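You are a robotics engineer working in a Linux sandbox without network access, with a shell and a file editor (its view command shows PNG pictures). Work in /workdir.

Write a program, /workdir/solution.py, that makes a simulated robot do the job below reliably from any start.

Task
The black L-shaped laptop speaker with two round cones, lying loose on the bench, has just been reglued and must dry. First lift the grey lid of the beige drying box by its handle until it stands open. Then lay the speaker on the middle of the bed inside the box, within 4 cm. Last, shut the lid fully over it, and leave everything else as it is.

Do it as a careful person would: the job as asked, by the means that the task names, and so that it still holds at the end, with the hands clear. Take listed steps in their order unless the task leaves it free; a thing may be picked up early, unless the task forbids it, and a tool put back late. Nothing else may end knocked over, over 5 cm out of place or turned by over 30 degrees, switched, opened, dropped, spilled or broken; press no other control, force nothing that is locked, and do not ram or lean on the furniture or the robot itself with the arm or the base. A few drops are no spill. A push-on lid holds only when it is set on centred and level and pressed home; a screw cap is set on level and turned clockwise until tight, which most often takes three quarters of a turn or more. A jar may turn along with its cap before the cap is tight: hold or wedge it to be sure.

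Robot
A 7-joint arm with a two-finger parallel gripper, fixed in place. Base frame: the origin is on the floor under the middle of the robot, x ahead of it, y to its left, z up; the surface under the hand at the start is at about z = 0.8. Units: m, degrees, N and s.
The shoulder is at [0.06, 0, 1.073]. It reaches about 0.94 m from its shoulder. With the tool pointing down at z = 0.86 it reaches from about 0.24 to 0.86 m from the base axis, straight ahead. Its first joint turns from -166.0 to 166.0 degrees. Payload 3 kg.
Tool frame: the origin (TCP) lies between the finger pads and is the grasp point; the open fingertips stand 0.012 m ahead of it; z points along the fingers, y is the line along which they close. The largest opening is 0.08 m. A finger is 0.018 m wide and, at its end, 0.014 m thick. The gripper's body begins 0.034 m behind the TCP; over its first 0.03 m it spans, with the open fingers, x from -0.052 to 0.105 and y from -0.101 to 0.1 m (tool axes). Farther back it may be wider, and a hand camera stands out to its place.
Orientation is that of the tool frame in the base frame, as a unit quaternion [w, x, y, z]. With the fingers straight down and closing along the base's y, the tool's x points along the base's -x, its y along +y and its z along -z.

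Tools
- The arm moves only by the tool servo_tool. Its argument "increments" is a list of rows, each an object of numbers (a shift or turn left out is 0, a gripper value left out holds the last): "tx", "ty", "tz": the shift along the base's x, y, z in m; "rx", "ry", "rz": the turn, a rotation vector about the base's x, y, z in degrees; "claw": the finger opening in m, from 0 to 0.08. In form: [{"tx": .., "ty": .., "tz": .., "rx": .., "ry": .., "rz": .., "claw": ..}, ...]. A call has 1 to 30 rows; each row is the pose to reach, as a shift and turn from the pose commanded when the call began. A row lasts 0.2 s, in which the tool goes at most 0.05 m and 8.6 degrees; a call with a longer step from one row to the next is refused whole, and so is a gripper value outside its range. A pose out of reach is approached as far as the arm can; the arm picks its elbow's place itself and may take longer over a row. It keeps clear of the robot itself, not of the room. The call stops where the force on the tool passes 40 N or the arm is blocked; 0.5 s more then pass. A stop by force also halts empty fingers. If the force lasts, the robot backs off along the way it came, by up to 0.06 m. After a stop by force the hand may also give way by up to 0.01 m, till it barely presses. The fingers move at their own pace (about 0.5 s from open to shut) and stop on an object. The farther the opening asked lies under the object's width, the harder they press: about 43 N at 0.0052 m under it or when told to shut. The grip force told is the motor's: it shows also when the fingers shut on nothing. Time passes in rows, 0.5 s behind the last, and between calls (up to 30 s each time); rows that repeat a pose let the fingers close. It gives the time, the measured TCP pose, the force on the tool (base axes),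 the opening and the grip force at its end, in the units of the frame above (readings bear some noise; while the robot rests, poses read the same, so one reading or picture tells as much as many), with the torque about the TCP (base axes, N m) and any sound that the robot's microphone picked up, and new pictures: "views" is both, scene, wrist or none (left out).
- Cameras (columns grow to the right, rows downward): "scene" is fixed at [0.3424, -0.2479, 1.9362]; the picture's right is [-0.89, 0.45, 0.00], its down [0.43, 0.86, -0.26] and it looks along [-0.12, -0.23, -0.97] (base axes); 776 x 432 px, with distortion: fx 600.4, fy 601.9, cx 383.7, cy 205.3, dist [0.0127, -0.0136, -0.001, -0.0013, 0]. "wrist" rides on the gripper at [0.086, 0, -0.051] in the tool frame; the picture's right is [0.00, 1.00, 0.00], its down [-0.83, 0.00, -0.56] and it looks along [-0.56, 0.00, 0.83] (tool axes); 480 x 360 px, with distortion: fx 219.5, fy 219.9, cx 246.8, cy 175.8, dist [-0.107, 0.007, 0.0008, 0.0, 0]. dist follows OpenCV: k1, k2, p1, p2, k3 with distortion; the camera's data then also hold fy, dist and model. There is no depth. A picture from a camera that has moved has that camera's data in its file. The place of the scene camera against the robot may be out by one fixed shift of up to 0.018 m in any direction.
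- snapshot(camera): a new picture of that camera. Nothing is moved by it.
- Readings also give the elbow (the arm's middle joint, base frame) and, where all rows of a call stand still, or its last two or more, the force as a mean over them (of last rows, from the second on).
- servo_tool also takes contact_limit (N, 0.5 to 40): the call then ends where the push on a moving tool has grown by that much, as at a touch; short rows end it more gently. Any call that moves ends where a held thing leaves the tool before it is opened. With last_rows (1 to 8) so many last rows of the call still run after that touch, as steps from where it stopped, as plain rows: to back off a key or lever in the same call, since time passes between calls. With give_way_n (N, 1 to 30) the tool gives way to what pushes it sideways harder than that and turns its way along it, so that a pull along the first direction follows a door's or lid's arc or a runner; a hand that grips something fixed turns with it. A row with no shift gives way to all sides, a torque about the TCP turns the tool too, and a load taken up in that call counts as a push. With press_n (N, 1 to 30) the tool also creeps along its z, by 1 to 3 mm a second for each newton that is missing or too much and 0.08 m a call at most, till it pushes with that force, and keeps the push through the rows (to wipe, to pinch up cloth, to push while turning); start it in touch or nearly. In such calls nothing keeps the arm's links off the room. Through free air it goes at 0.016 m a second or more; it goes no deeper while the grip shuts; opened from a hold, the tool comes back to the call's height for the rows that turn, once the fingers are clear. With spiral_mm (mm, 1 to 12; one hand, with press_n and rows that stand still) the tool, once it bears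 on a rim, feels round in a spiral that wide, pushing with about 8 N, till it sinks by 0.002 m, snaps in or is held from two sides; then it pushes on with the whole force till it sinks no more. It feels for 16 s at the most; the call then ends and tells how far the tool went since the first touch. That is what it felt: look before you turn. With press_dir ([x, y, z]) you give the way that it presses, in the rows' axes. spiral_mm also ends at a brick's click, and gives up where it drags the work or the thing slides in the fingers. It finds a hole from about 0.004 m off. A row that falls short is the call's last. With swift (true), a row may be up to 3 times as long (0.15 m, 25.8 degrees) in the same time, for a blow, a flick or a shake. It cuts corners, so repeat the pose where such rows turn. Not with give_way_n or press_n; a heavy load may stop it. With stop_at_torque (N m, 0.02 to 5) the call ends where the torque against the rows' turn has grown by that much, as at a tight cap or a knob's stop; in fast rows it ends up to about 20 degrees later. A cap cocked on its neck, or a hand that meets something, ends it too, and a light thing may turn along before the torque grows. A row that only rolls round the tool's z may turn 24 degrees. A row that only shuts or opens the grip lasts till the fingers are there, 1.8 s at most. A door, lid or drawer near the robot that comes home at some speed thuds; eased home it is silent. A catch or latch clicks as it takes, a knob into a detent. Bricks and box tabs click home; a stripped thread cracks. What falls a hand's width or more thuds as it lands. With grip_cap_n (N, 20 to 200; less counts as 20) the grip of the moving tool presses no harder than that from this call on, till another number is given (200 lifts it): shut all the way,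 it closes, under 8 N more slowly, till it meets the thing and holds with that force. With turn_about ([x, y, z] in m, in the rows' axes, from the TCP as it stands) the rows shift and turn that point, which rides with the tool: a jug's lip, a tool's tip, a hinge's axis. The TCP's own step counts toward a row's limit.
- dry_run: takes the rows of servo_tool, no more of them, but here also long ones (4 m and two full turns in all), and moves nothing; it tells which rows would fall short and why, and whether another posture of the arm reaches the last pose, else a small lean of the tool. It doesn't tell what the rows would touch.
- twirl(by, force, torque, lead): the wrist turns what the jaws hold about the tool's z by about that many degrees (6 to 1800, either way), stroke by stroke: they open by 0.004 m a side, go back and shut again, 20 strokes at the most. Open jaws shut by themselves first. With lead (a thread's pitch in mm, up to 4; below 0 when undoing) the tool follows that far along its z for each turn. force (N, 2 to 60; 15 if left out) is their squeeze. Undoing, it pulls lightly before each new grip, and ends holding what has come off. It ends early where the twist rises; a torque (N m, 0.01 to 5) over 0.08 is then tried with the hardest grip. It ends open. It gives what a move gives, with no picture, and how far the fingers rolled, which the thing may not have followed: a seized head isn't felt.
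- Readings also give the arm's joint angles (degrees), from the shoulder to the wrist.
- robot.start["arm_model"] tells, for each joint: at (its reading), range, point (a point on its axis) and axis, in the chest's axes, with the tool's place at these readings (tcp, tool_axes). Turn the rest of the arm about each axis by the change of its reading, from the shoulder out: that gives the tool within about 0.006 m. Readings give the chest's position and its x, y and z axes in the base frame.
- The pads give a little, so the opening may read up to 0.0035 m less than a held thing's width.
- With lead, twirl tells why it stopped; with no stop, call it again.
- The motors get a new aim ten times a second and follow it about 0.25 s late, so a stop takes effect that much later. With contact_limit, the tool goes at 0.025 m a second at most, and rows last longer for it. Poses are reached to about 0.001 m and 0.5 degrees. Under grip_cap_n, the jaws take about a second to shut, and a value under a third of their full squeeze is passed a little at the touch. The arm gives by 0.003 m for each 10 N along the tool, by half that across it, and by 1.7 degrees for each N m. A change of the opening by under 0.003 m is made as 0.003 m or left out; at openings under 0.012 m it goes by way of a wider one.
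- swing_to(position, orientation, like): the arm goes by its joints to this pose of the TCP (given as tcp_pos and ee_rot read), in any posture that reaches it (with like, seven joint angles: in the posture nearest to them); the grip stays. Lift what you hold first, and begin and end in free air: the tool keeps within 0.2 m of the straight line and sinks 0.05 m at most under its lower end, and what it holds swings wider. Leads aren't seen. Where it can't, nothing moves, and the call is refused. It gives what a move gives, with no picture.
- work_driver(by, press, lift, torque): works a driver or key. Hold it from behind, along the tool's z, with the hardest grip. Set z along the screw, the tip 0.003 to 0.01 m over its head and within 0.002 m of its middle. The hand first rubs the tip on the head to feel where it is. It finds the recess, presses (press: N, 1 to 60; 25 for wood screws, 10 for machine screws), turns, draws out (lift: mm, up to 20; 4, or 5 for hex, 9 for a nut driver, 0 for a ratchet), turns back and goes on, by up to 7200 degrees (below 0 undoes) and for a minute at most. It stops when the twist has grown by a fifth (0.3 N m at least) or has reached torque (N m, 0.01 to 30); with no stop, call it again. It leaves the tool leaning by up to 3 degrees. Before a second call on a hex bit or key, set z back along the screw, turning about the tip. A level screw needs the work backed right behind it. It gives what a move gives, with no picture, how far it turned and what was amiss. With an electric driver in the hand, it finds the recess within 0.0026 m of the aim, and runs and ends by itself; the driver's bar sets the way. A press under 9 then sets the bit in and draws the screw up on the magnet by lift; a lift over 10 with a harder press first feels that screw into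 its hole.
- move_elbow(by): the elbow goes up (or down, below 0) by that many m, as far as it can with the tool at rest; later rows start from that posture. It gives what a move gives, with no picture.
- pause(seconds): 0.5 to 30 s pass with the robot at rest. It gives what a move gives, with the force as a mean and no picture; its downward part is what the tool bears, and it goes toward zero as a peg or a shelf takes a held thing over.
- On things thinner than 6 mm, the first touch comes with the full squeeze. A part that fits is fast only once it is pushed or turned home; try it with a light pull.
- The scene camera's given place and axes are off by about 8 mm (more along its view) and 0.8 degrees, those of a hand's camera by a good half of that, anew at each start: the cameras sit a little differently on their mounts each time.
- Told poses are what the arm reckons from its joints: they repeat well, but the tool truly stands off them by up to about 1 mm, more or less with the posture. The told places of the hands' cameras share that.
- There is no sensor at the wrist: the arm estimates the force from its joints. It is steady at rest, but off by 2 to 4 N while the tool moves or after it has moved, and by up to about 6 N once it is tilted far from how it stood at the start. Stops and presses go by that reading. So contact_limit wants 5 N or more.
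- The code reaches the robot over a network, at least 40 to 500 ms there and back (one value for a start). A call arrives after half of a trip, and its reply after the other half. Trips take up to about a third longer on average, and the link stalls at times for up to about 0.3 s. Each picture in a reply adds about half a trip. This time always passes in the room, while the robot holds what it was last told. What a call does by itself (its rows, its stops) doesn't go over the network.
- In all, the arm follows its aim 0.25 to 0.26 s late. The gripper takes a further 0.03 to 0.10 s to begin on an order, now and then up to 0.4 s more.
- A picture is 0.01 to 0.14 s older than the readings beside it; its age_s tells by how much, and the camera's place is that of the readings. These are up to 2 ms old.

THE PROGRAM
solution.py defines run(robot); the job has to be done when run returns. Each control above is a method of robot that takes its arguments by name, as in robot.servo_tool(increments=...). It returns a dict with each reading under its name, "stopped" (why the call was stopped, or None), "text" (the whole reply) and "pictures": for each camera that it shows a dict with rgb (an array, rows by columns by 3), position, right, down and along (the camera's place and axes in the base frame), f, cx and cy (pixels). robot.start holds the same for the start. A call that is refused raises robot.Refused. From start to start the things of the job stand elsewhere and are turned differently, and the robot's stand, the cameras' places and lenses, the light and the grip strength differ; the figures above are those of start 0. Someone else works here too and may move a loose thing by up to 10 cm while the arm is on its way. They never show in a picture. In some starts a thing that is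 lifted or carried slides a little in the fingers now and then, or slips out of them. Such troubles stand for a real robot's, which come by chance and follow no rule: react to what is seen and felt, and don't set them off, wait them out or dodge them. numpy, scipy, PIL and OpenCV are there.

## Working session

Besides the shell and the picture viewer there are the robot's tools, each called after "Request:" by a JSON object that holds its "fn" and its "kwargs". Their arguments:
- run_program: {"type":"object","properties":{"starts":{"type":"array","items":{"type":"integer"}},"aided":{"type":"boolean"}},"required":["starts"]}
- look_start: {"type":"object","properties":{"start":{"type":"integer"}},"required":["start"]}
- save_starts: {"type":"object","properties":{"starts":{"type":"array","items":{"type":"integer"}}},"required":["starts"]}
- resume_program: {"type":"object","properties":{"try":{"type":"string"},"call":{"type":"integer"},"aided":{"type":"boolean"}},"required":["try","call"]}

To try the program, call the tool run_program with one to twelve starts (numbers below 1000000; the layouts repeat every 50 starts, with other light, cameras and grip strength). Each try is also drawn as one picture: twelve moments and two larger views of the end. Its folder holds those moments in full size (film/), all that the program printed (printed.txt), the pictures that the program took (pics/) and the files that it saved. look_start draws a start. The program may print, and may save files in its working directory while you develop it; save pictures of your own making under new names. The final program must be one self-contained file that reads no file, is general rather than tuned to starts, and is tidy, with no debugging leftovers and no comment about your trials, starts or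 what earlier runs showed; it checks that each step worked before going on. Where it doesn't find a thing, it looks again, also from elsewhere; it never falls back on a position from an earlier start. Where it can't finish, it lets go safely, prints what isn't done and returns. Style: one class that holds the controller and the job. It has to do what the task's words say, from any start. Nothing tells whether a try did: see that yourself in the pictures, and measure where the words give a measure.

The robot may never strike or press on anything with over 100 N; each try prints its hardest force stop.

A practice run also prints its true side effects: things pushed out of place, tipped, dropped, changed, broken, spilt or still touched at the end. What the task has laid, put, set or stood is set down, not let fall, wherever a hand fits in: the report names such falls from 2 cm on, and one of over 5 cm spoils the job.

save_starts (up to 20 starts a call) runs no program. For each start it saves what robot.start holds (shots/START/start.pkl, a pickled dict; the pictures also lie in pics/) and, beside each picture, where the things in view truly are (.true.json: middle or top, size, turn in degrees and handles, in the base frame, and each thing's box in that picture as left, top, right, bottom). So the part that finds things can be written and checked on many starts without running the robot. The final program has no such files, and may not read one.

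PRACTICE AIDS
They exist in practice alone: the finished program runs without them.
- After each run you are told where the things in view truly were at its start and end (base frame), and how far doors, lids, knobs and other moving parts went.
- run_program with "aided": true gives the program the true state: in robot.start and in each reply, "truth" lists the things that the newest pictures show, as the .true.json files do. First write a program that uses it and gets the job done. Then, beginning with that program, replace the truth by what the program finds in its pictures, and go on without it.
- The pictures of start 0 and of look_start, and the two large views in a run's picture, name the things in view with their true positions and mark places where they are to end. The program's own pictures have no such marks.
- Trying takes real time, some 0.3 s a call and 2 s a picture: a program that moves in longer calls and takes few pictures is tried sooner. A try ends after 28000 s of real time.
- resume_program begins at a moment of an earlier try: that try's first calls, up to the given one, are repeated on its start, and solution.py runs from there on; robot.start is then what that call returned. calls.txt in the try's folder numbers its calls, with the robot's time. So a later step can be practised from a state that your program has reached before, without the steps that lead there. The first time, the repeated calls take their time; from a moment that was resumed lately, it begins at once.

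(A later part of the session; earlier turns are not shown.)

View /workdir/view/m0.png

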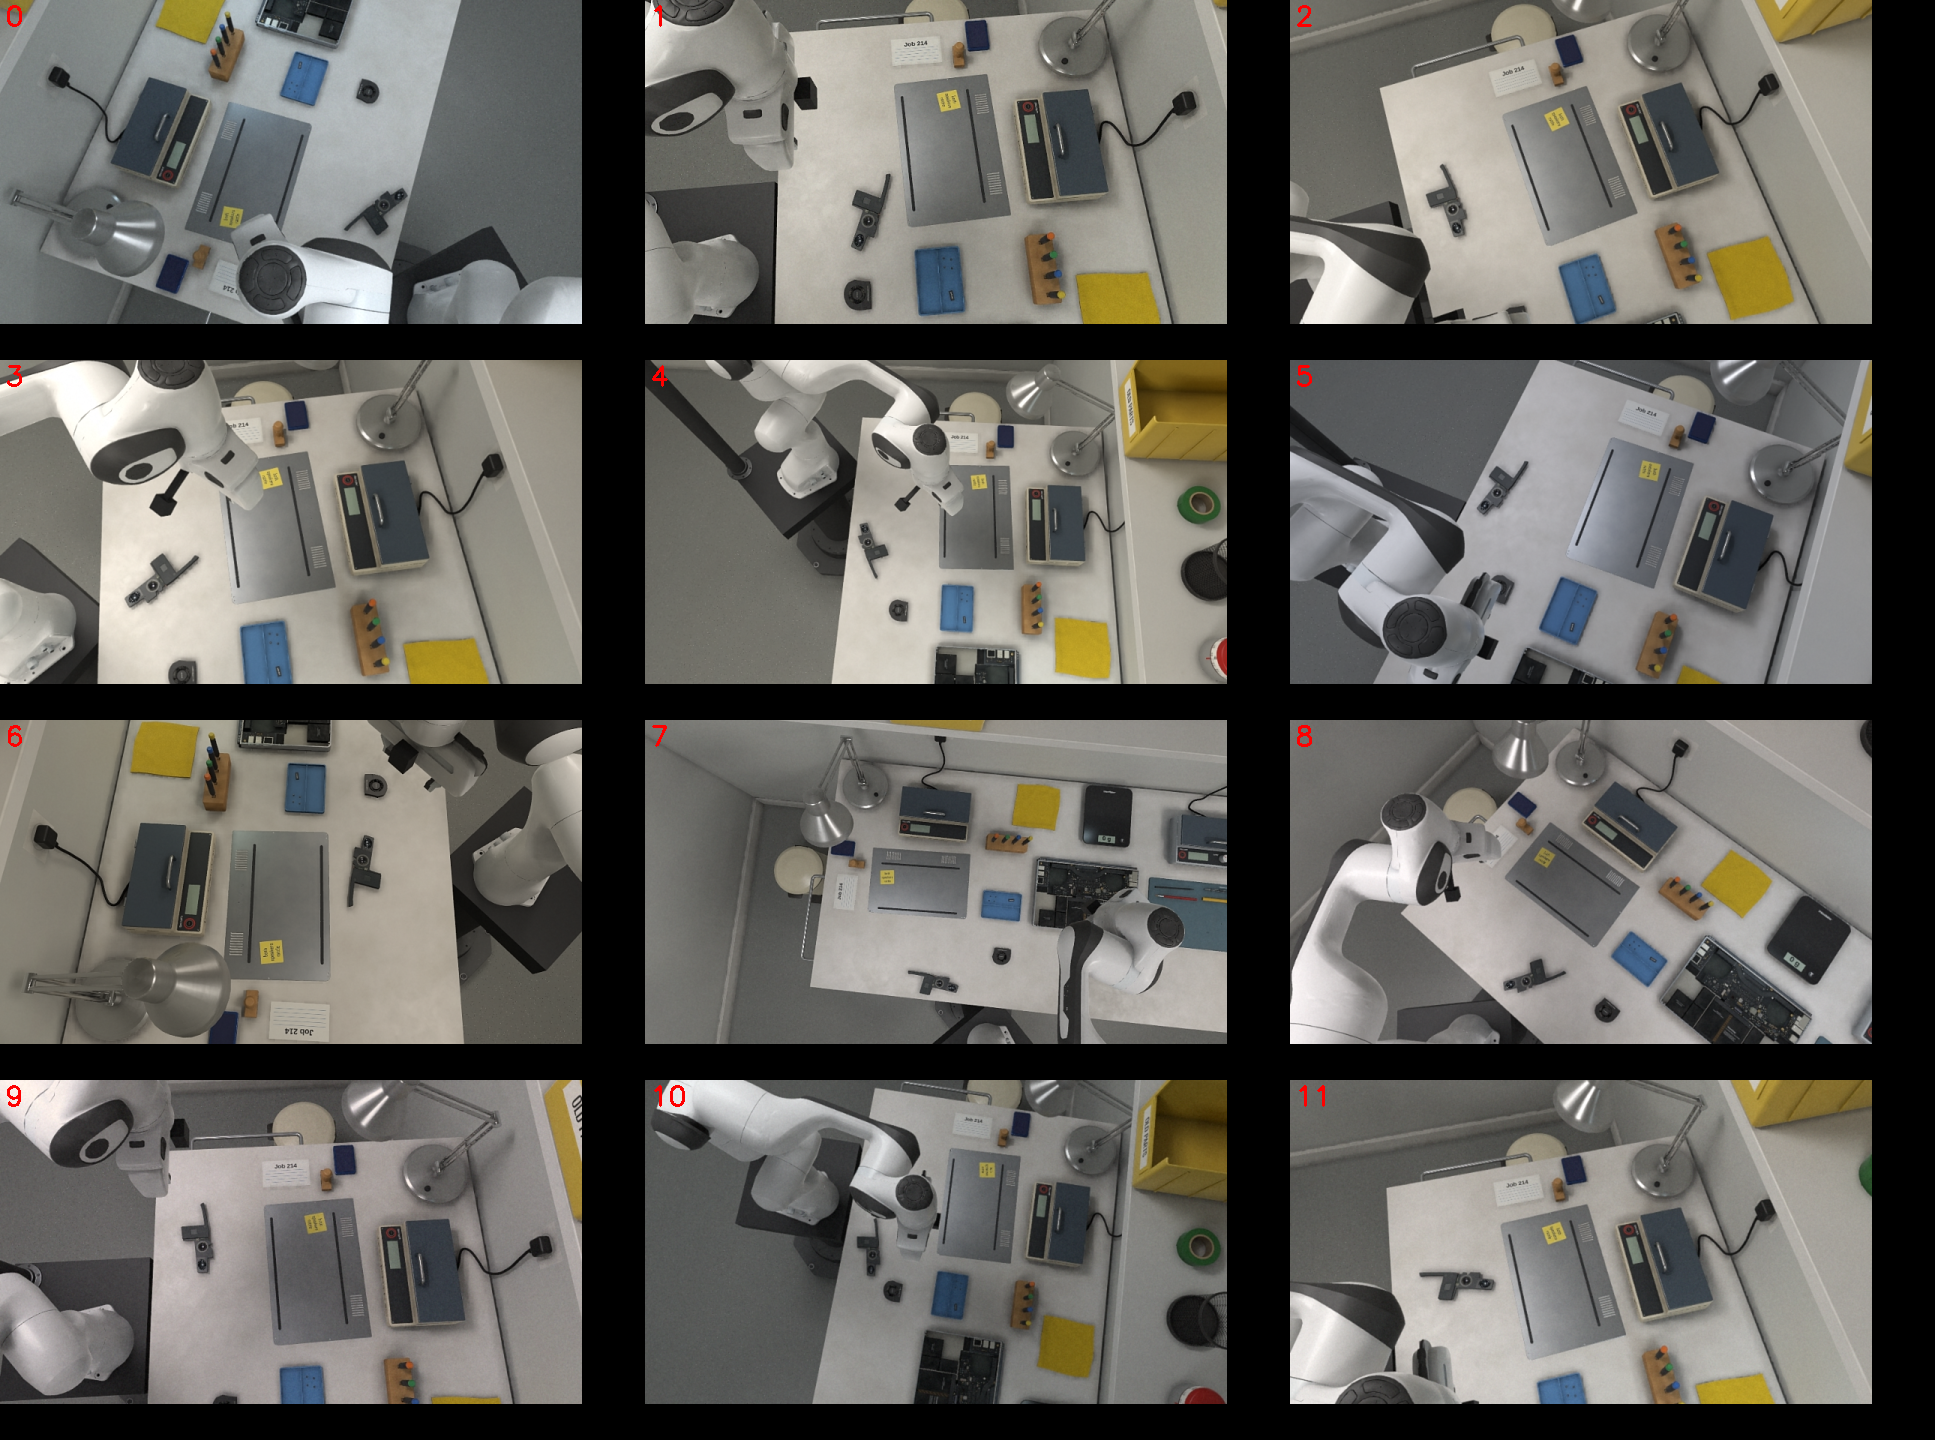

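```bash
cd /workdir; cat > zoom.py <<'E'
import pickle, json, numpy as np, cv2
rows=[]
for ids in ([1,3,6,11],[19,37,12,20]):
    r=[];r2=[]
    for i in ids:
        s=pickle.load(open(f'shots/{i}/start.pkl','rb'))
        im=s['pictures']['scene']['rgb'][:,:,::-1]
        im=cv2.copyMakeBorder(im,200,200,200,200,0)
        T={t['name']:t for t in json.load(open(f'shots/{i}/pics/000_scene.true.json'))['things']}
        for nm,R,rr in (('glue drying box lid',110,r),('left-channel speaker',65,r2)):
            b=T[nm]['box']; cx=(b[0]+b[2])//2+200; cy=(b[1]+b[3])//2+200
            rr.append(cv2.resize(im[cy-R:cy+R,cx-R:cx+R],(440,440),interpolation=cv2.INTER_CUBIC))
    rows+= [np.hstack(r),np.hstack(r2)]
cv2.imwrite('view/z.png',np.vstack(rows[:3]))
E
python3 zoom.py
```

```text
(no output)
```

View /workdir/view/z.png

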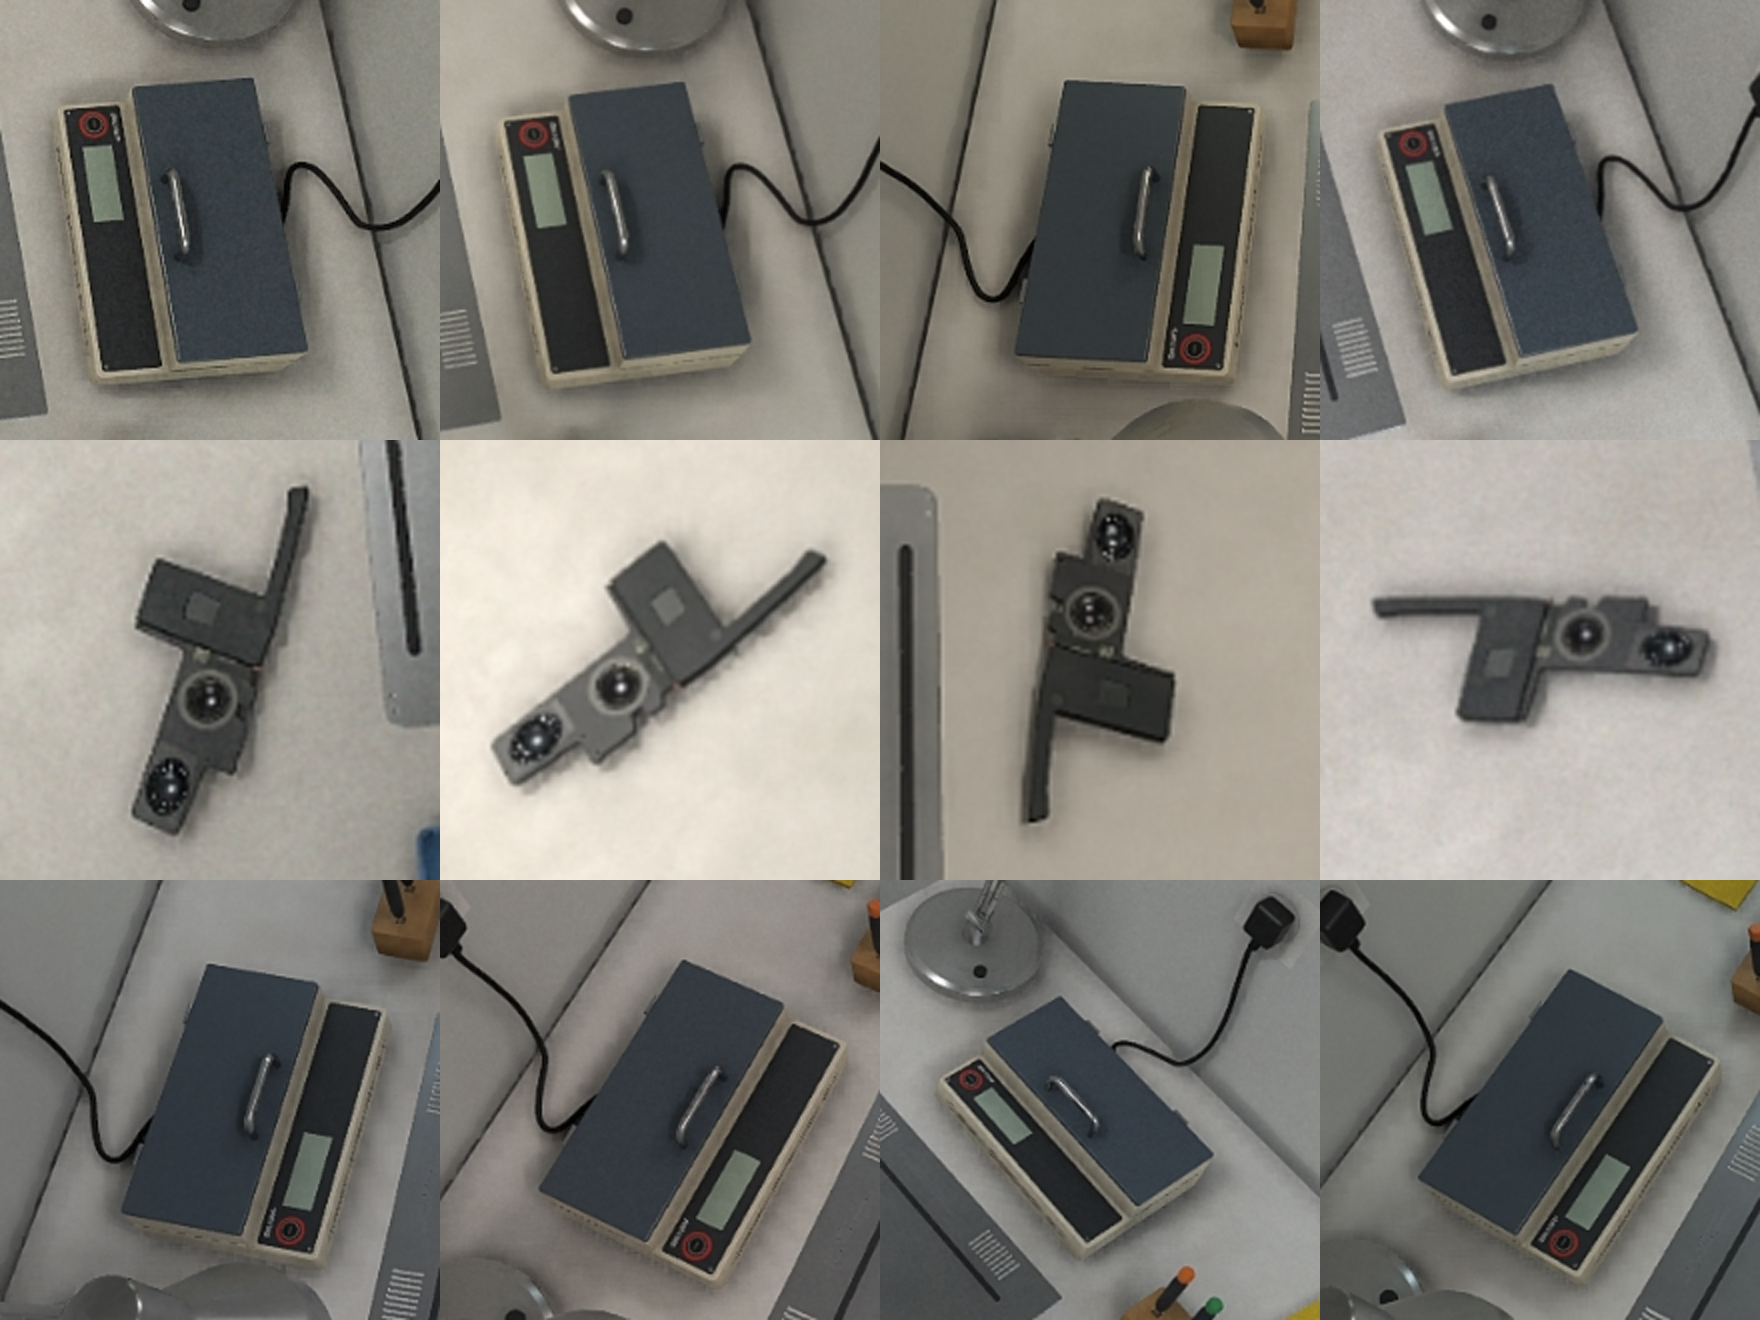

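```bash
cd /workdir; mkdir -p dev; cat > dev/base.py <<'E'
import numpy as np, pickle, json
from scipy.spatial.transform import Rotation as Rot, Slerp
np.set_printoptions(precision=4, suppress=True, linewidth=200)
def q2R(q): return Rot.from_quat([q[1],q[2],q[3],q[0]]).as_matrix()
def R2q(R):
    x,y,z,w=Rot.from_matrix(R).as_quat(); return [float(w),float(x),float(y),float(z)]
def rot(axis,deg): 
    a=np.array(axis,float); return Rot.from_rotvec(a/np.linalg.norm(a)*np.radians(deg)).as_matrix()
Z=np.array([0,0,1.])
class Dev:
    def __init__(s,robot):
        s.r=robot; s.last=robot.start; s.p=np.array(s.last['tcp_pos']); s.R=q2R(s.last['ee_rot']); s.log=[]
        s.truth={}
        s.note(s.last)
    def note(s,o):
        s.last=o
        tr=o.get('truth')
        if tr:
            if isinstance(tr,dict): tr=tr.get('things',tr)
            for t in tr: s.truth[t['name']]=t
        s.log.append({k:v for k,v in o.items()})
        return o
    def sync(s):
        s.p=np.array(s.last['tcp_pos']); s.R=q2R(s.last['ee_rot'])
    def path(s,poses,claw=None,step=0.04,turn=7.5,views='none',hold=0,**kw):
        rows=[]; p,R=s.p,s.R
        for p1,R1 in poses:
            p1=np.array(p1,float); rv=Rot.from_matrix(R1@R.T).as_rotvec()
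            n=max(1,int(np.ceil(max(np.linalg.norm(p1-p)/step,np.degrees(np.linalg.norm(rv))/turn))))
            for k in range(1,n+1): rows.append((p+(p1-p)*k/n,Rot.from_rotvec(rv*k/n).as_matrix()@R))
            p,R=p1,R1
        rows+= [rows[-1]]*hold
        while rows:
            ch,rows=rows[:30],rows[30:]
            inc=[]
            for p,R in ch:
                d=p-s.p; rv=np.degrees(Rot.from_matrix(R@s.R.T).as_rotvec())
                row=dict(zip(('tx','ty','tz','rx','ry','rz'),map(float,[*d,*rv])))
                if claw is not None: row['claw']=claw
                inc.append(row)
            o=s.note(s.r.servo_tool(increments=inc,views=views if not rows else 'none',**kw))
            s.p,s.R=ch[-1]
            e=np.linalg.norm(np.array(o['tcp_pos'])-s.p)
            if o['stopped'] or e>0.004:
                print('STOP',o['stopped'],'err',e,'|',o['text'].replace('\n','; ')); s.sync(); break
        return o
    def go(s,p,R=None,**kw): return s.path([(p,s.R if R is None else R)],**kw)
    def show(s,tag=''):
        o=s.last; print(tag,'t',o['clock'],'p',o['tcp_pos'],'F',o['wrist_force'],'T',o['wrist_torque'],'op',o['opening'],o['gripper_force'],'q',o['joint angles'],'lid',s.truth.get('glue drying box lid',{}).get('now'))
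    def boxframe(s):
        b=s.truth['glue drying box bed']; a=np.radians(b['yaw']+90)
        s.u=np.array([np.cos(a),np.sin(a),0]); s.v=np.cross(Z,s.u); s.o=np.array([b['top'][0],b['top'][1],0.])
    def B(s,u,v,z): return s.o+u*s.u+v*s.v+z*Z
    def T(s,pitch,roll=0,yaw=0):
        R0=np.column_stack([-s.u,s.v,-Z])
        return rot(Z,yaw)@rot(s.v,-pitch)@R0@rot(Z,roll)
    def save(s,name='log.pkl'): pickle.dump(s.log,open(name,'wb'))
E
cat > dev/e1.py <<'E'
def run(robot):
    d=Dev(robot); print(robot.start.get('truth')); d.boxframe()
    for (u,v,z,pitch,roll,yaw) in [(-0.2,0,1.05,0,0,0),(-0.15,0,0.95,0,0,0),(-0.1,0,0.95,5,0,0),(-0.16,0,0.9,20,0,0),(-0.14,-0.08,0.95,10,0,30),(-0.14,0.08,0.95,10,0,-30),(-0.08,0,1.0,20,0,0),(-0.08,0,1.0,30,-90,0),(-0.06,0,0.97,45,-135,0),(-0.06,0,0.97,45,-180,0)]:
        d.go(d.B(u,v,z),d.T(pitch,roll,yaw),views='both'); d.show(str((u,v,z,pitch,roll,yaw)))
    print(d.last['text'])
    print(robot.dry_run(increments=[{'tx':0.05},{'tx':0.1},{'tx':0.15},{'tx':0.2},{'tx':0.25}]))
    d.save()
E
cat dev/base.py dev/e1.py > solution.py
```

```text
(no output)
```

Request:
{"fn": "run_program", "kwargs": {"starts": [9], "aided": true}}

```text
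start 9: the program ran to its end; ended at 25 s after 11 calls; force stops 0; side effects: none; picture: runs/003_start9/film.png
truly, at the start (base frame, m): glue drying box lid middle [0.878, 0.12, 0.866], turned to -0.0 degrees (shut 0.0, open 100.0); left-channel speaker middle [0.302, 0.243, 0.805], turned -83.0 degrees; glue drying box bed top [0.88, 0.12, 0.836], turned -90.0 degrees
truly, at the end (base frame, m): glue drying box lid middle [0.878, 0.12, 0.866], turned to -0.0 degrees (shut 0.0, open 100.0); left-channel speaker middle [0.302, 0.243, 0.805], turned -83.0 degrees; glue drying box bed top [0.88, 0.12, 0.836], turned -90.0 degrees; glue drying box middle [0.85, 0.12, 0.831], turned -90.0 degrees; glue drying box cord middle [1.012, 0.127, 0.861]; glue drying box plug middle [1.047, 0.12, 1.04], turned -90.0 degrees; star driver middle [0.775, -0.095, 0.872], turned -90.0 degrees; five point driver middle [0.775, -0.131, 0.872], turned -90.0 degrees; bottom cover middle [0.601, 0.15, 0.802], turned -88.0 degrees; desk lamp switch middle [0.908, 0.343, 0.822], slid to -0.0 (shut 0.0, open 0.002); desk lamp middle [0.836, 0.39, 1.028], turned -90.0 degrees; cross driver middle [0.776, -0.167, 0.872], turned -90.0 degrees; fault note middle [0.61, 0.27, 0.802], turned -82.0 degrees; driver block middle [0.775, -0.15, 0.821], turned -90.0 degrees; flat driver middle [0.776, -0.204, 0.872], turned -90.0 degrees; rubber stamp middle [0.645, 0.385, 0.833], turned -90.0 degrees
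truly, parts that move: glue drying box lid turns from 0 (shut) to 100 (open) degrees: -0 at the start, -0 to -0 on the way, -0 at the end; glue drying box power key slides from 0 (shut) to 2 (open) mm: -0 at the start, -0 to -0 on the way, -0 at the end; desk lamp switch slides from 0 (shut) to 2 (open) mm: -0 at the start, -0 to -0 on the way, -0 at the end
.0 degrees; no clear posture reaches the last pose from here)', 'truth': [{'name': 'glue drying box lid', 'centre': [0.878, 0.12, 0.866], 'handles': [[0.84, 0.12, 0.894]], 'moves': 'turns', 'axis': [0.0, 1.0, 0.0], 'pivot': [0.934, 0.12, 0.867], 'now': -0.0, 'shut_open': [0.0, 100.0]}, {'name': 'left-channel speaker', 'centre': [0.302, 0.243, 0.805], 'size': [0.188, 0.072, 0.011], 'yaw': -83.0, 'tilt': 0, 'foot_top_z': [0.8, 0.811]}, {'name': 'glue drying box bed', 'top': [0.88, 0.12, 0.836], 'size': [0.234, 0.097], 'yaw': -90.0}, {'name': 'glue drying box', 'centre': [0.85, 0.12, 0.831], 'size': [0.25, 0.17, 0.062], 'yaw': -90.0, 'tilt': 0, 'foot_top_z': [0.8, 0.862]}, {'name': 'glue drying box cord', 'centre': [1.012, 0.127, 0.861], 'corners': [[1.0, 0.173, 0.803], [0.978, 0.179, 0.803], [0.939, 0.115, 0.814], [1.041, 0.105, 0.862]], 'top_z': 1.01}, {'name': 'glue drying box plug', 'centre': [1.047, 0.12, 1.04], 'size': [0.036, 0.04, 0.043], 'yaw': -90.0, 'tilt': 90, 'foot_top_z': [1.02, 1.06]}, {'name': 'star driver', 'centre': [0.775, -0.095, 0.872], 'size': [0.014, 0.014, 0.135], 'yaw': -90.0, 'tilt': 1, 'foot_top_z': [0.805, 0.94]}, {'name': 'five point driver', 'centre': [0.775, -0.131, 0.872], 'size': [0.014, 0.014, 0.135], 'yaw': -90.0, 'tilt': 1, 'foot_top_z': [0.805, 0.94]}, {'name': 'bottom cover', 'centre': [0.601, 0.15, 0.802], 'size': [0.362, 0.239, 0.003], 'yaw': -88.0, 'tilt': 0, 'foot_top_z': [0.8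, 0.803]}, {'name': 'desk lamp switch', 'centre': [0.908, 0.343, 0.822], 'handles': [[0.908, 0.343, 0.825]], 'moves': 'slides', 'axis': [0.0, 0.0, -1.0], 'now': -0.0, 'shut_open': [0.0, 0.002]}, {'name': 'desk lamp', 'centre': [0.836, 0.39, 1.028], 'size': [0.17, 0.374, 0.456], 'yaw': -90.0, 'tilt': 0, 'foot_top_z': [0.8, 1.256]}, {'name': 'cross driver', 'centre': [0.776, -0.167, 0.872], 'size': [0.014, 0.014, 0.135], 'yaw': -90.0, 'tilt': 2, 'foot_top_z': [0.805, 0.94]}, {'name': 'fault note', 'centre': [0.61, 0.27, 0.802], 'size': [0.05, 0.05, 0.0], 'yaw': -82.0, 'tilt': 0, 'foot_top_z': [0.802, 0.802]}, {'name': 'driver block', 'centre': [0.775, -0.15, 0.821], 'size': [0.144, 0.052, 0.042], 'yaw': -90.0, 'tilt': 0, 'foot_top_z': [0.8, 0.842]}, {'name': 'flat driver', 'centre': [0.776, -0.204, 0.872], 'size': [0.014, 0.014, 0.135], 'yaw': -90.0, 'tilt': 1, 'foot_top_z': [0.805, 0.94]}, {'name': 'rubber stamp', 'centre': [0.645, 0.385, 0.833], 'size': [0.056, 0.027, 0.066], 'yaw': -90.0, 'tilt': 0, 'foot_top_z': [0.8, 0.866]}], 'pictures': {}}
```

```bash
cd /workdir; ls runs/003_start9 runs/003_start9/*/; cut -c1-330 runs/003_start9/printed.txt | head -40; grep -o "'text': .\{0,900\}" runs/003_start9/printed.txt | tail -1 | cut -c1-900
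```

```text
runs/003_start9:
calls.txt
film
film.png
log.pkl
pics
printed.txt
solution.py

runs/003_start9/film/:
00_0s.png
01_3s.png
02_5s.png
03_6s.png
04_8s.png
05_10s.png
06_13s.png
07_15s.png
08_19s.png
09_21s.png
10_24s.png
11_25s.png

runs/003_start9/pics/:
000_scene.json
000_scene.png
000_wrist.json
000_wrist.png
001_scene.json
001_scene.png
001_wrist.json
001_wrist.png
002_scene.json
002_scene.png
002_wrist.json
002_wrist.png
003_scene.json
003_scene.png
003_wrist.json
003_wrist.png
004_scene.json
004_scene.png
004_wrist.json
004_wrist.png
005_scene.json
005_scene.png
005_wrist.json
005_wrist.png
006_scene.json
006_scene.png
006_wrist.json
006_wrist.png
007_scene.json
007_scene.png
007_wrist.json
007_wrist.png
008_scene.json
008_scene.png
008_wrist.json
008_wrist.png
009_scene.json
009_scene.png
009_wrist.json
009_wrist.png
010_scene.json
010_scene.png
010_wrist.json
010_wrist.png
[{'name': 'glue drying box lid', 'centre': [0.878, 0.12, 0.866], 'handles': [[0.84, 0.12, 0.894]], 'moves': 'turns', 'axis': [0.0, 1.0, 0.0], 'pivot': [0.934, 0.12, 0.867], 'now': -0.0, 'shut_open': [0.0, 100.0]}, {'name': 'left-channel speaker', 'centre': [0.302, 0.243, 0.805], 'size': [0.188, 0.072, 0.011], 'yaw': -83.0, 'tilt
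(-0.2, 0, 1.05, 0, 0, 0) t 2.9 p [0.6811, 0.1196, 1.0501] F [-1.1, -0.1, -1.5] T [0.31, -0.26, -0.23] op 0.0799 0.1 q [25.0, 16.2, -15.7, 100.8, 4.9, 63.8, 7.8] lid -0.0
(-0.15, 0, 0.95, 0, 0, 0) t 4.7 p [0.7301, 0.1201, 0.9505] F [-2.9, -1.8, -0.2] T [0.18, -0.29, 0.02] op 0.0799 0.1 q [23.7, 31.0, -16.0, 94.2, 9.9, 56.3, 4.3] lid -0.0
(-0.1, 0, 0.95, 5, 0, 0) t 6.2 p [0.7801, 0.1202, 0.9504] F [-2.3, -2.2, 2.0] T [0.33, -0.2, -0.11] op 0.0799 0.0 q [21.7, 37.5, -15.4, 84.6, 10.6, 54.6, 3.9] lid -0.0
(-0.16, 0, 0.9, 20, 0, 0) t 7.8 p [0.7199, 0.1198, 0.901] F [2.6, -1.0, 0.2] T [0.33, 0.13, 0.1] op 0.0799 0.0 q [27.3, 28.1, -16.6, 115.0, 9.4, 18.3, 5.7] lid -0.0
(-0.14, -0.08, 0.95, 10, 0, 30) t 10.0 p [0.7397, 0.0405, 0.9506] F [-0.5, -1.4, -0.5] T [0.25, -0.04, -0.19] op 0.0799 0.1 q [7.9, 26.1, -5.9, 103.4, 11.1, 42.1, -35.2] lid -0.0
(-0.14, 0.08, 0.95, 10, 0, -30) t 12.7 p [0.7398, 0.2002, 0.951] F [-1.0, -2.9, 0.2] T [0.37, -0.28, -0.05] op 0.0799 0.0 q [35.6, 33.3, -21.2, 93.8, 5.5, 48.0, 45.2] lid -0.0
(-0.08, 0, 1.0, 20, 0, 0) t 14.9 p [0.8, 0.1203, 1.0] F [-1.3, 1.4, -0.2] T [0.07, -0.17, 0.08] op 0.0799 0.1 q [21.8, 30.9, -14.3, 92.7, 5.9, 37.6, 6.3] lid -0.0
(-0.08, 0, 1.0, 30, -90, 0) t 18.7 p [0.7999, 0.1202, 0.9999] F [1.1, 0.2, 0.5] T [-0.06, 0.06, -0.06] op 0.0799 0.2 q [8.0, 27.9, 1.2, 100.9, -13.4, 21.9, -69.9] lid -0.0
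(-0.06, 0, 0.97, 45, -135, 0) t 21.3 p [0.8201, 0.1209, 0.9706] F [1.7, -0.3, -1.8] T [0.16, -0.09, -0.1] op 0.0799 0.1 q [13.5, 34.4, -9.7, 101.1, -40.3, -0.1, -86.9] lid -0.0
(-0.06, 0, 0.97, 45, -180, 0) t 23.7 p [0.8205, 0.1199, 0.9704] F [0.9, 1.7, 0.0] T [0.09, -0.05, -0.15] op 0.0799 0.0 q [4.9, 34.4, -0.6, 98.7, -55.5, 3.7, -121.5] lid -0.0
clock: 23.7
tcp_pos: [0.8205, 0.1199, 0.9704]
ee_rot: [0.002, 0.924, 0.003, 0.382]
wrist_force: [0.9, 1.7, 0.0]
wrist_torque: [0.09, -0.05, -0.15]
opening: 0.0799
gripper_force: 0.0
joint angles: [4.9, 34.4, -0.6, 98.7, -55.5, 3.7, -121.5]
elbow: [0.3061, 0.02, 1.2871]
joints allow a turn about the tool's z of: [340.0, -100.0]
chest position: [-0.0, 0.0, 1.0731]
chest axes: [[1.0, 0.0, 0.0], [0.0, 1.0, -0.0001], [0.0, 0.0001, 1.0]]
{'stopped': None, 'text': 'would fall short: row 4, 5 (row 4: the arm is stretched; short by 0.041 m and 0.0 degrees; no clear posture reaches the last pose from here)', 'would fall short': 'row 4, 5 (row 4: the arm is stretched; short by 0.041 m and 0.0 degrees; no clear posture reaches the last pose from here)', 'truth': [{'na
'text': 'would fall short: row 4, 5 (row 4: the arm is stretched; short by 0.041 m and 0.0 degrees; no clear posture reaches the last pose from here)', 'would fall short': 'row 4, 5 (row 4: the arm is stretched; short by 0.041 m and 0.0 degrees; no clear posture reaches the last pose from here)', 'truth': [{'name': 'glue drying box lid', 'centre': [0.878, 0.12, 0.866], 'handles': [[0.84, 0.12, 0.894]], 'moves': 'turns', 'axis': [0.0, 1.0, 0.0], 'pivot': [0.934, 0.12, 0.867], 'now': -0.0, 'shut_open': [0.0, 100.0]}, {'name': 'left-channel speaker', 'centre': [0.302, 0.243, 0.805], 'size': [0.188, 0.072, 0.011], 'yaw': -83.0, 'tilt': 0, 'foot_top_z': [0.8, 0.811]}, {'name': 'glue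 drying box bed', 'top': [0.88, 0.12, 0.836], 'size': [0.234, 0.097], 'yaw': -90.0}, {'name': 'glue drying box', 'centre': [0.85, 0.12, 0.831], 'size': [0.25, 0.17, 0.062], 'yaw': -90.0, 'tilt': 0, 'foot_top_z': [0
```

View /workdir/runs/003_start9/film.png

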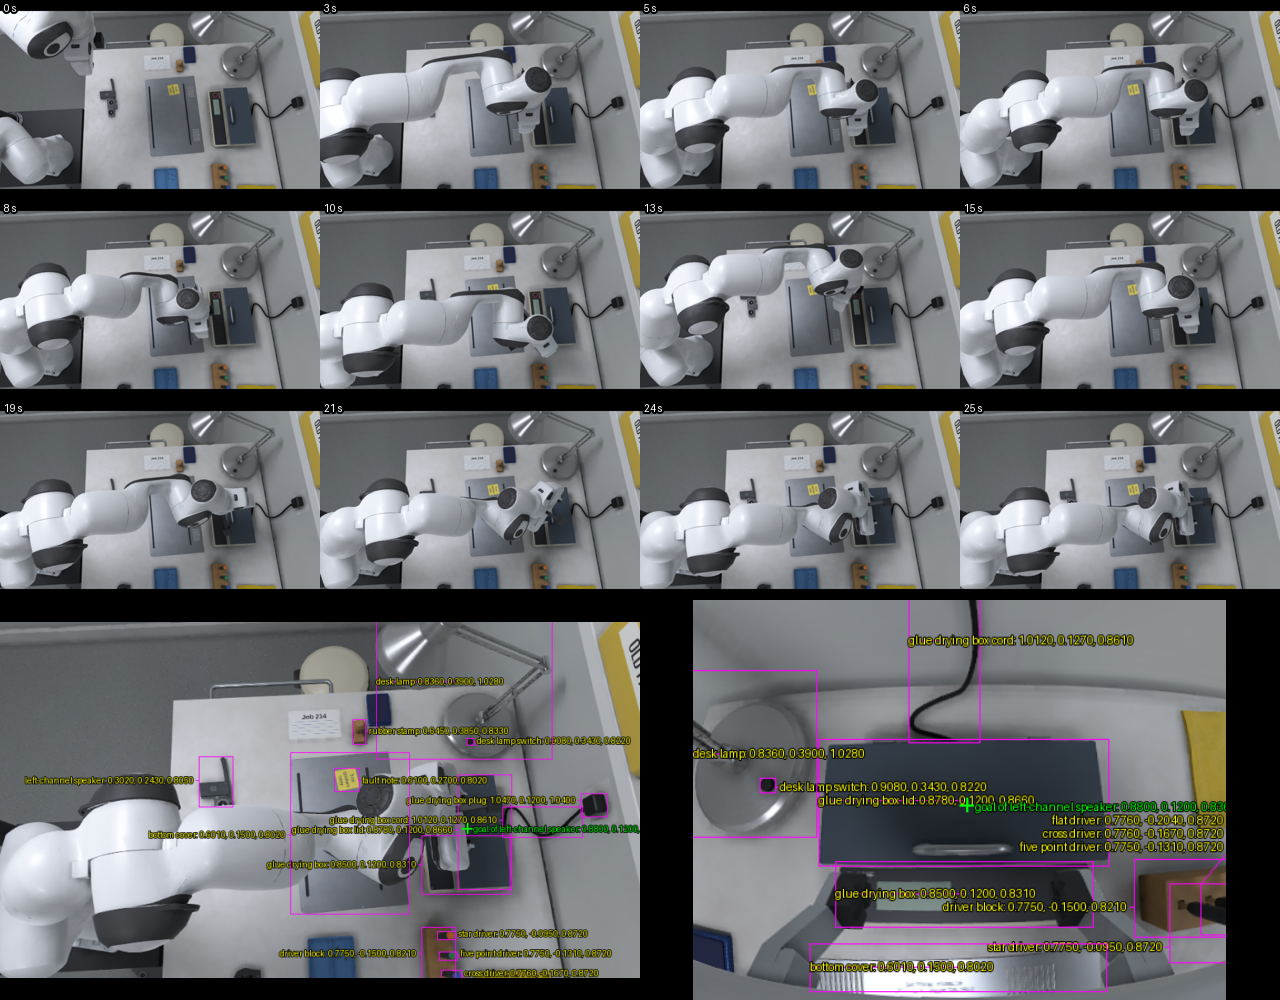

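```bash
cd /workdir; python3 - <<'E'
import cv2,numpy as np
ims=[cv2.resize(cv2.imread(f'runs/003_start9/pics/{i:03d}_wrist.png'),None,fx=1.33,fy=1.33,interpolation=cv2.INTER_CUBIC) for i in (1,2,3,4,5,10)]
cv2.imwrite('view/a.png',np.vstack([np.hstack(ims[:3]),np.hstack(ims[3:])]))
E
```

```text
(no output)
```

View /workdir/view/a.png

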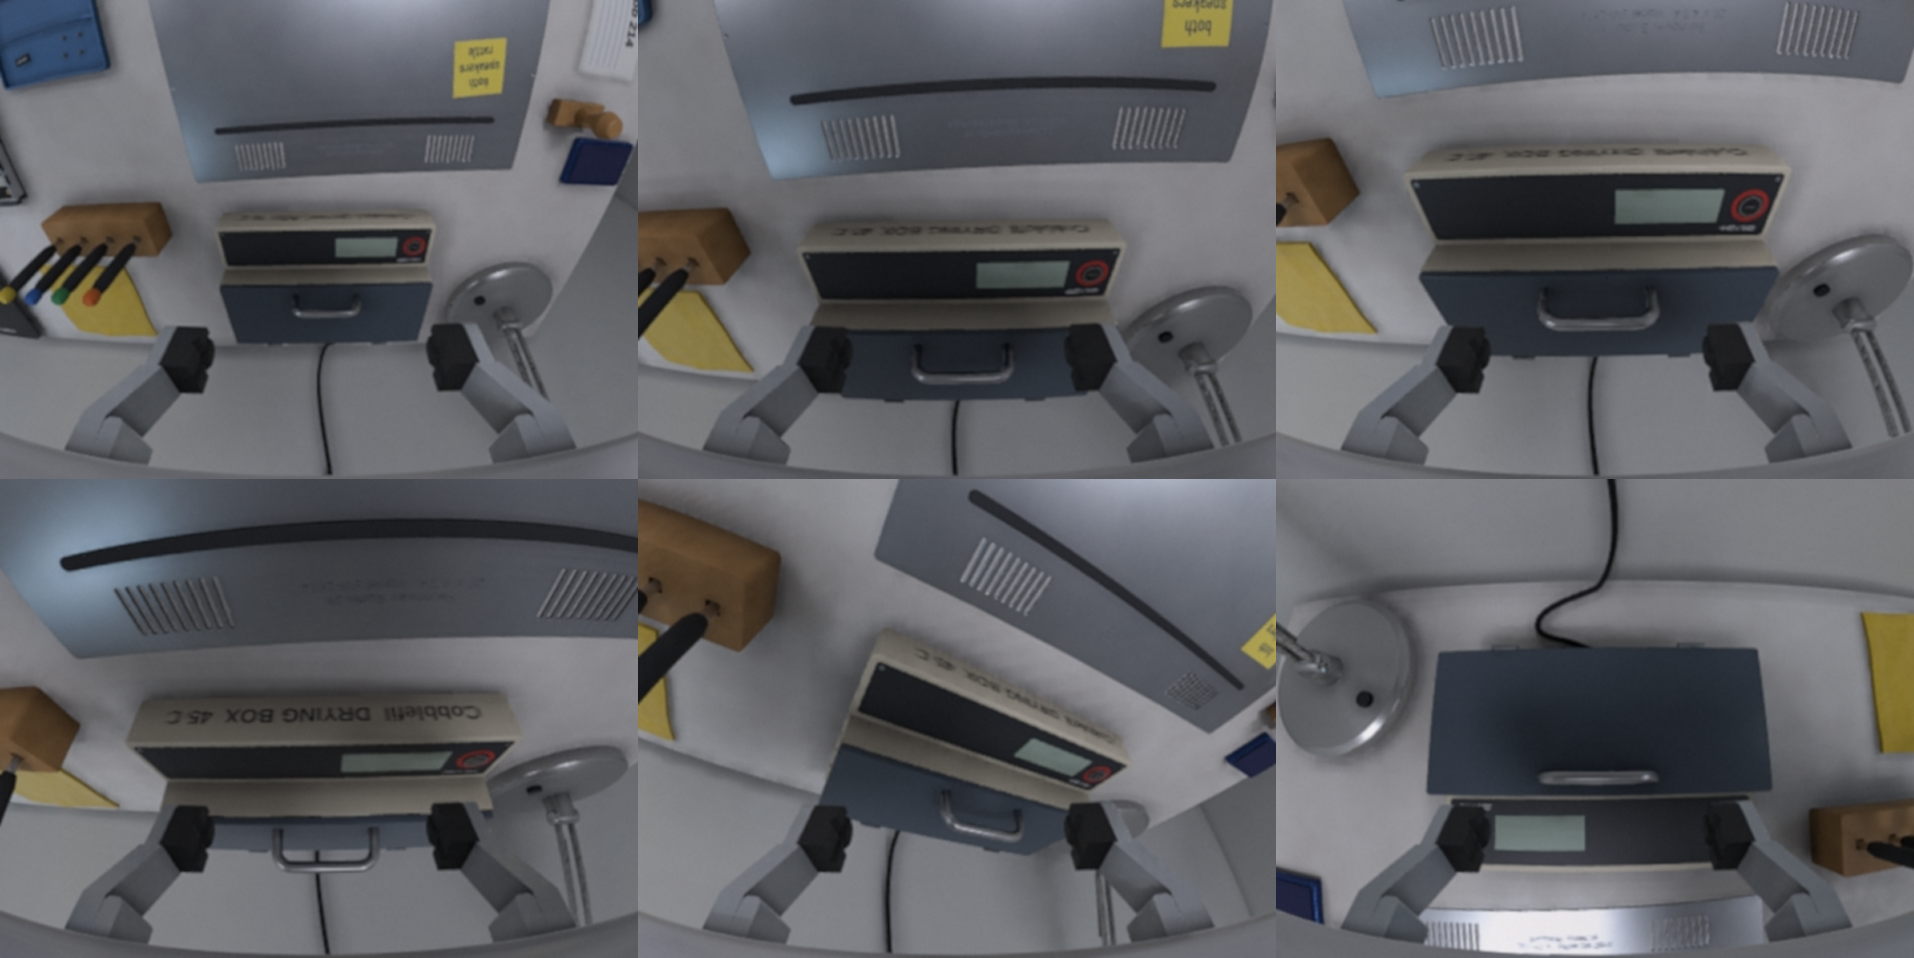

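```bash
cd /workdir; cat > dev/geo.py <<'E'
import numpy as np, cv2, json, pickle
np.set_printoptions(precision=4, suppress=True, linewidth=200)
def load(run,i,cam):
    c=json.load(open(f'{run}/pics/{i:03d}_{cam}.json')) if True else None
    c['rgb']=cv2.imread(f'{run}/pics/{i:03d}_{cam}.png')[:,:,::-1]
    return c
def KR(c):
    K=np.array([[c['f'],0,c['cx']],[0,c.get('fy',c['f']),c['cy']],[0,0,1.]])
    R=np.array([c['right'],c['down'],c['along']],float)
    return K,np.array(c.get('dist',[0]*5),float),R,np.array(c['position'],float)
def proj(c,P):
    K,D,R,p=KR(c); X=(np.asarray(P,float)-p)@R.T
    x=X[...,0]/X[...,2]; y=X[...,1]/X[...,2]; r2=x*x+y*y
    k=1+D[0]*r2+D[1]*r2**2+D[4]*r2**3
    xd=x*k+2*D[2]*x*y+D[3]*(r2+2*x*x); yd=y*k+D[2]*(r2+2*y*y)+2*D[3]*x*y
    return np.stack([K[0,0]*xd+K[0,2],K[1,1]*yd+K[1,2]],-1)
def ray(c,px):
    K,D,R,p=KR(c)
    n=cv2.undistortPointsIter(np.array([[px]],float),K,D,None,None,(3,50,1e-9))[0,0]
    d=R.T@np.array([n[0],n[1],1]); return p,d/np.linalg.norm(d)
def tri(obs):
    A=np.zeros((3,3));b=np.zeros(3)
    for c,px in obs:
        p,d=ray(c,px); M=np.eye(3)-np.outer(d,d); A+=M; b+=M@p
    X=np.linalg.solve(A,b)
    return X,[float(np.round(np.linalg.norm(proj(c,X)-px),1)) for c,px in obs]
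E
python3 - <<'E'
import sys; sys.path.insert(0,'dev')
from geo import *
run='runs/003_start9'
C={i:load(run,i,'wrist') for i in (1,2,3,4,5,10)}
off={1:(0,0),2:(638,0),3:(1276,0),4:(0,479),5:(638,479),10:(1276,479)}
def P(i,x,y): return (C[i],((x-off[i][0]+0.5)/1.33-0.5,(y-off[i][1]+0.5)/1.33-0.5))
pts={'panel front R':[P(1,220,231),P(2,803,254),P(3,1412,175),P(4,132,748),P(5,877,659)],
'panel front L':[P(1,431,229),P(2,1121,248),P(3,1785,167),P(4,516,741),P(5,1124,762)],
'panel back R':[P(1,227,265),P(2,820,299),P(3,1437,239),P(4,169,779),P(5,858,713)],
'lid front R':[P(1,221,285),P(3,1420,273),P(10,1772,790)],
'lid front L':[P(1,432,283),P(3,1779,268),P(10,1427,793)],
'lid back R':[P(1,237,343),P(10,1757,649)],
'button':[P(1,414,246),P(2,1093,273),P(3,1750,205),P(4,475,759),P(5,1097,775)],
'post R foot':[P(1,296,298),P(2,917,349),P(3,1546,290),P(4,279,830),P(5,945,793)],
'post L foot':[P(1,357,297),P(2,1008,347),P(3,1650,289),P(4,373,829),P(5,1020,813)],
'bar mid':[P(1,327,314),P(2,963,379),P(3,1599,325),P(4,326,867),P(10,1599,777)],
}
for k,v in pts.items(): print(k,*tri(v))
ims=[]
for i,(x,y) in ((0,(170,90)),(8,(540,210)),(9,(540,230)),(10,(540,250))):
    im=cv2.imread(f'{run}/pics/{i:03d}_scene.png'); im=cv2.copyMakeBorder(im,100,100,100,100,0)
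    ims.append(cv2.resize(im[y:y+200,x:x+200],None,fx=2.4,fy=2.4,interpolation=cv2.INTER_CUBIC))
r2=[]
for i,(x,y) in ((3,(260,160)),(6,(570,60)),(4,(370,160)),(5,(270,330))):
    im=pickle.load(open(f'shots/{i}/start.pkl','rb'))['pictures']['scene']['rgb'][:,:,::-1]; im=cv2.copyMakeBorder(im,100,100,100,100,0)
    r2.append(cv2.resize(im[y:y+200,x:x+200],None,fx=2.4,fy=2.4,interpolation=cv2.INTER_CUBIC))
cv2.imwrite('view/a.png',np.vstack([np.hstack(ims),np.hstack(r2)]))
E
```

```text
panel front R [ 0.7718 -0.001   0.8354] [1.4, 1.6, 2.2, 1.9, 2.7]
panel front L [0.7703 0.2352 0.8308] [0.2, 1.9, 3.8, 3.4, 3.5]
panel back R [ 0.8202 -0.0004  0.8368] [1.6, 0.6, 0.6, 1.5, 2.0]
lid front R [ 0.8281 -0.0026  0.8614] [0.9, 2.6, 2.2]
lid front L [0.826  0.2412 0.8611] [2.0, 2.4, 5.1]
lid back R [ 0.937  -0.0033  0.8589] [1.4, 2.4]
button [0.7944 0.2192 0.8328] [1.2, 1.0, 0.3, 0.7, 1.1]
post R foot [0.8421 0.0826 0.8662] [0.5, 0.6, 1.4, 1.2, 0.9]
post L foot [0.8384 0.1523 0.8674] [0.2, 0.4, 1.4, 0.9, 0.8]
bar mid [0.8401 0.1192 0.8921] [0.9, 1.0, 2.4, 1.1, 4.7]
```

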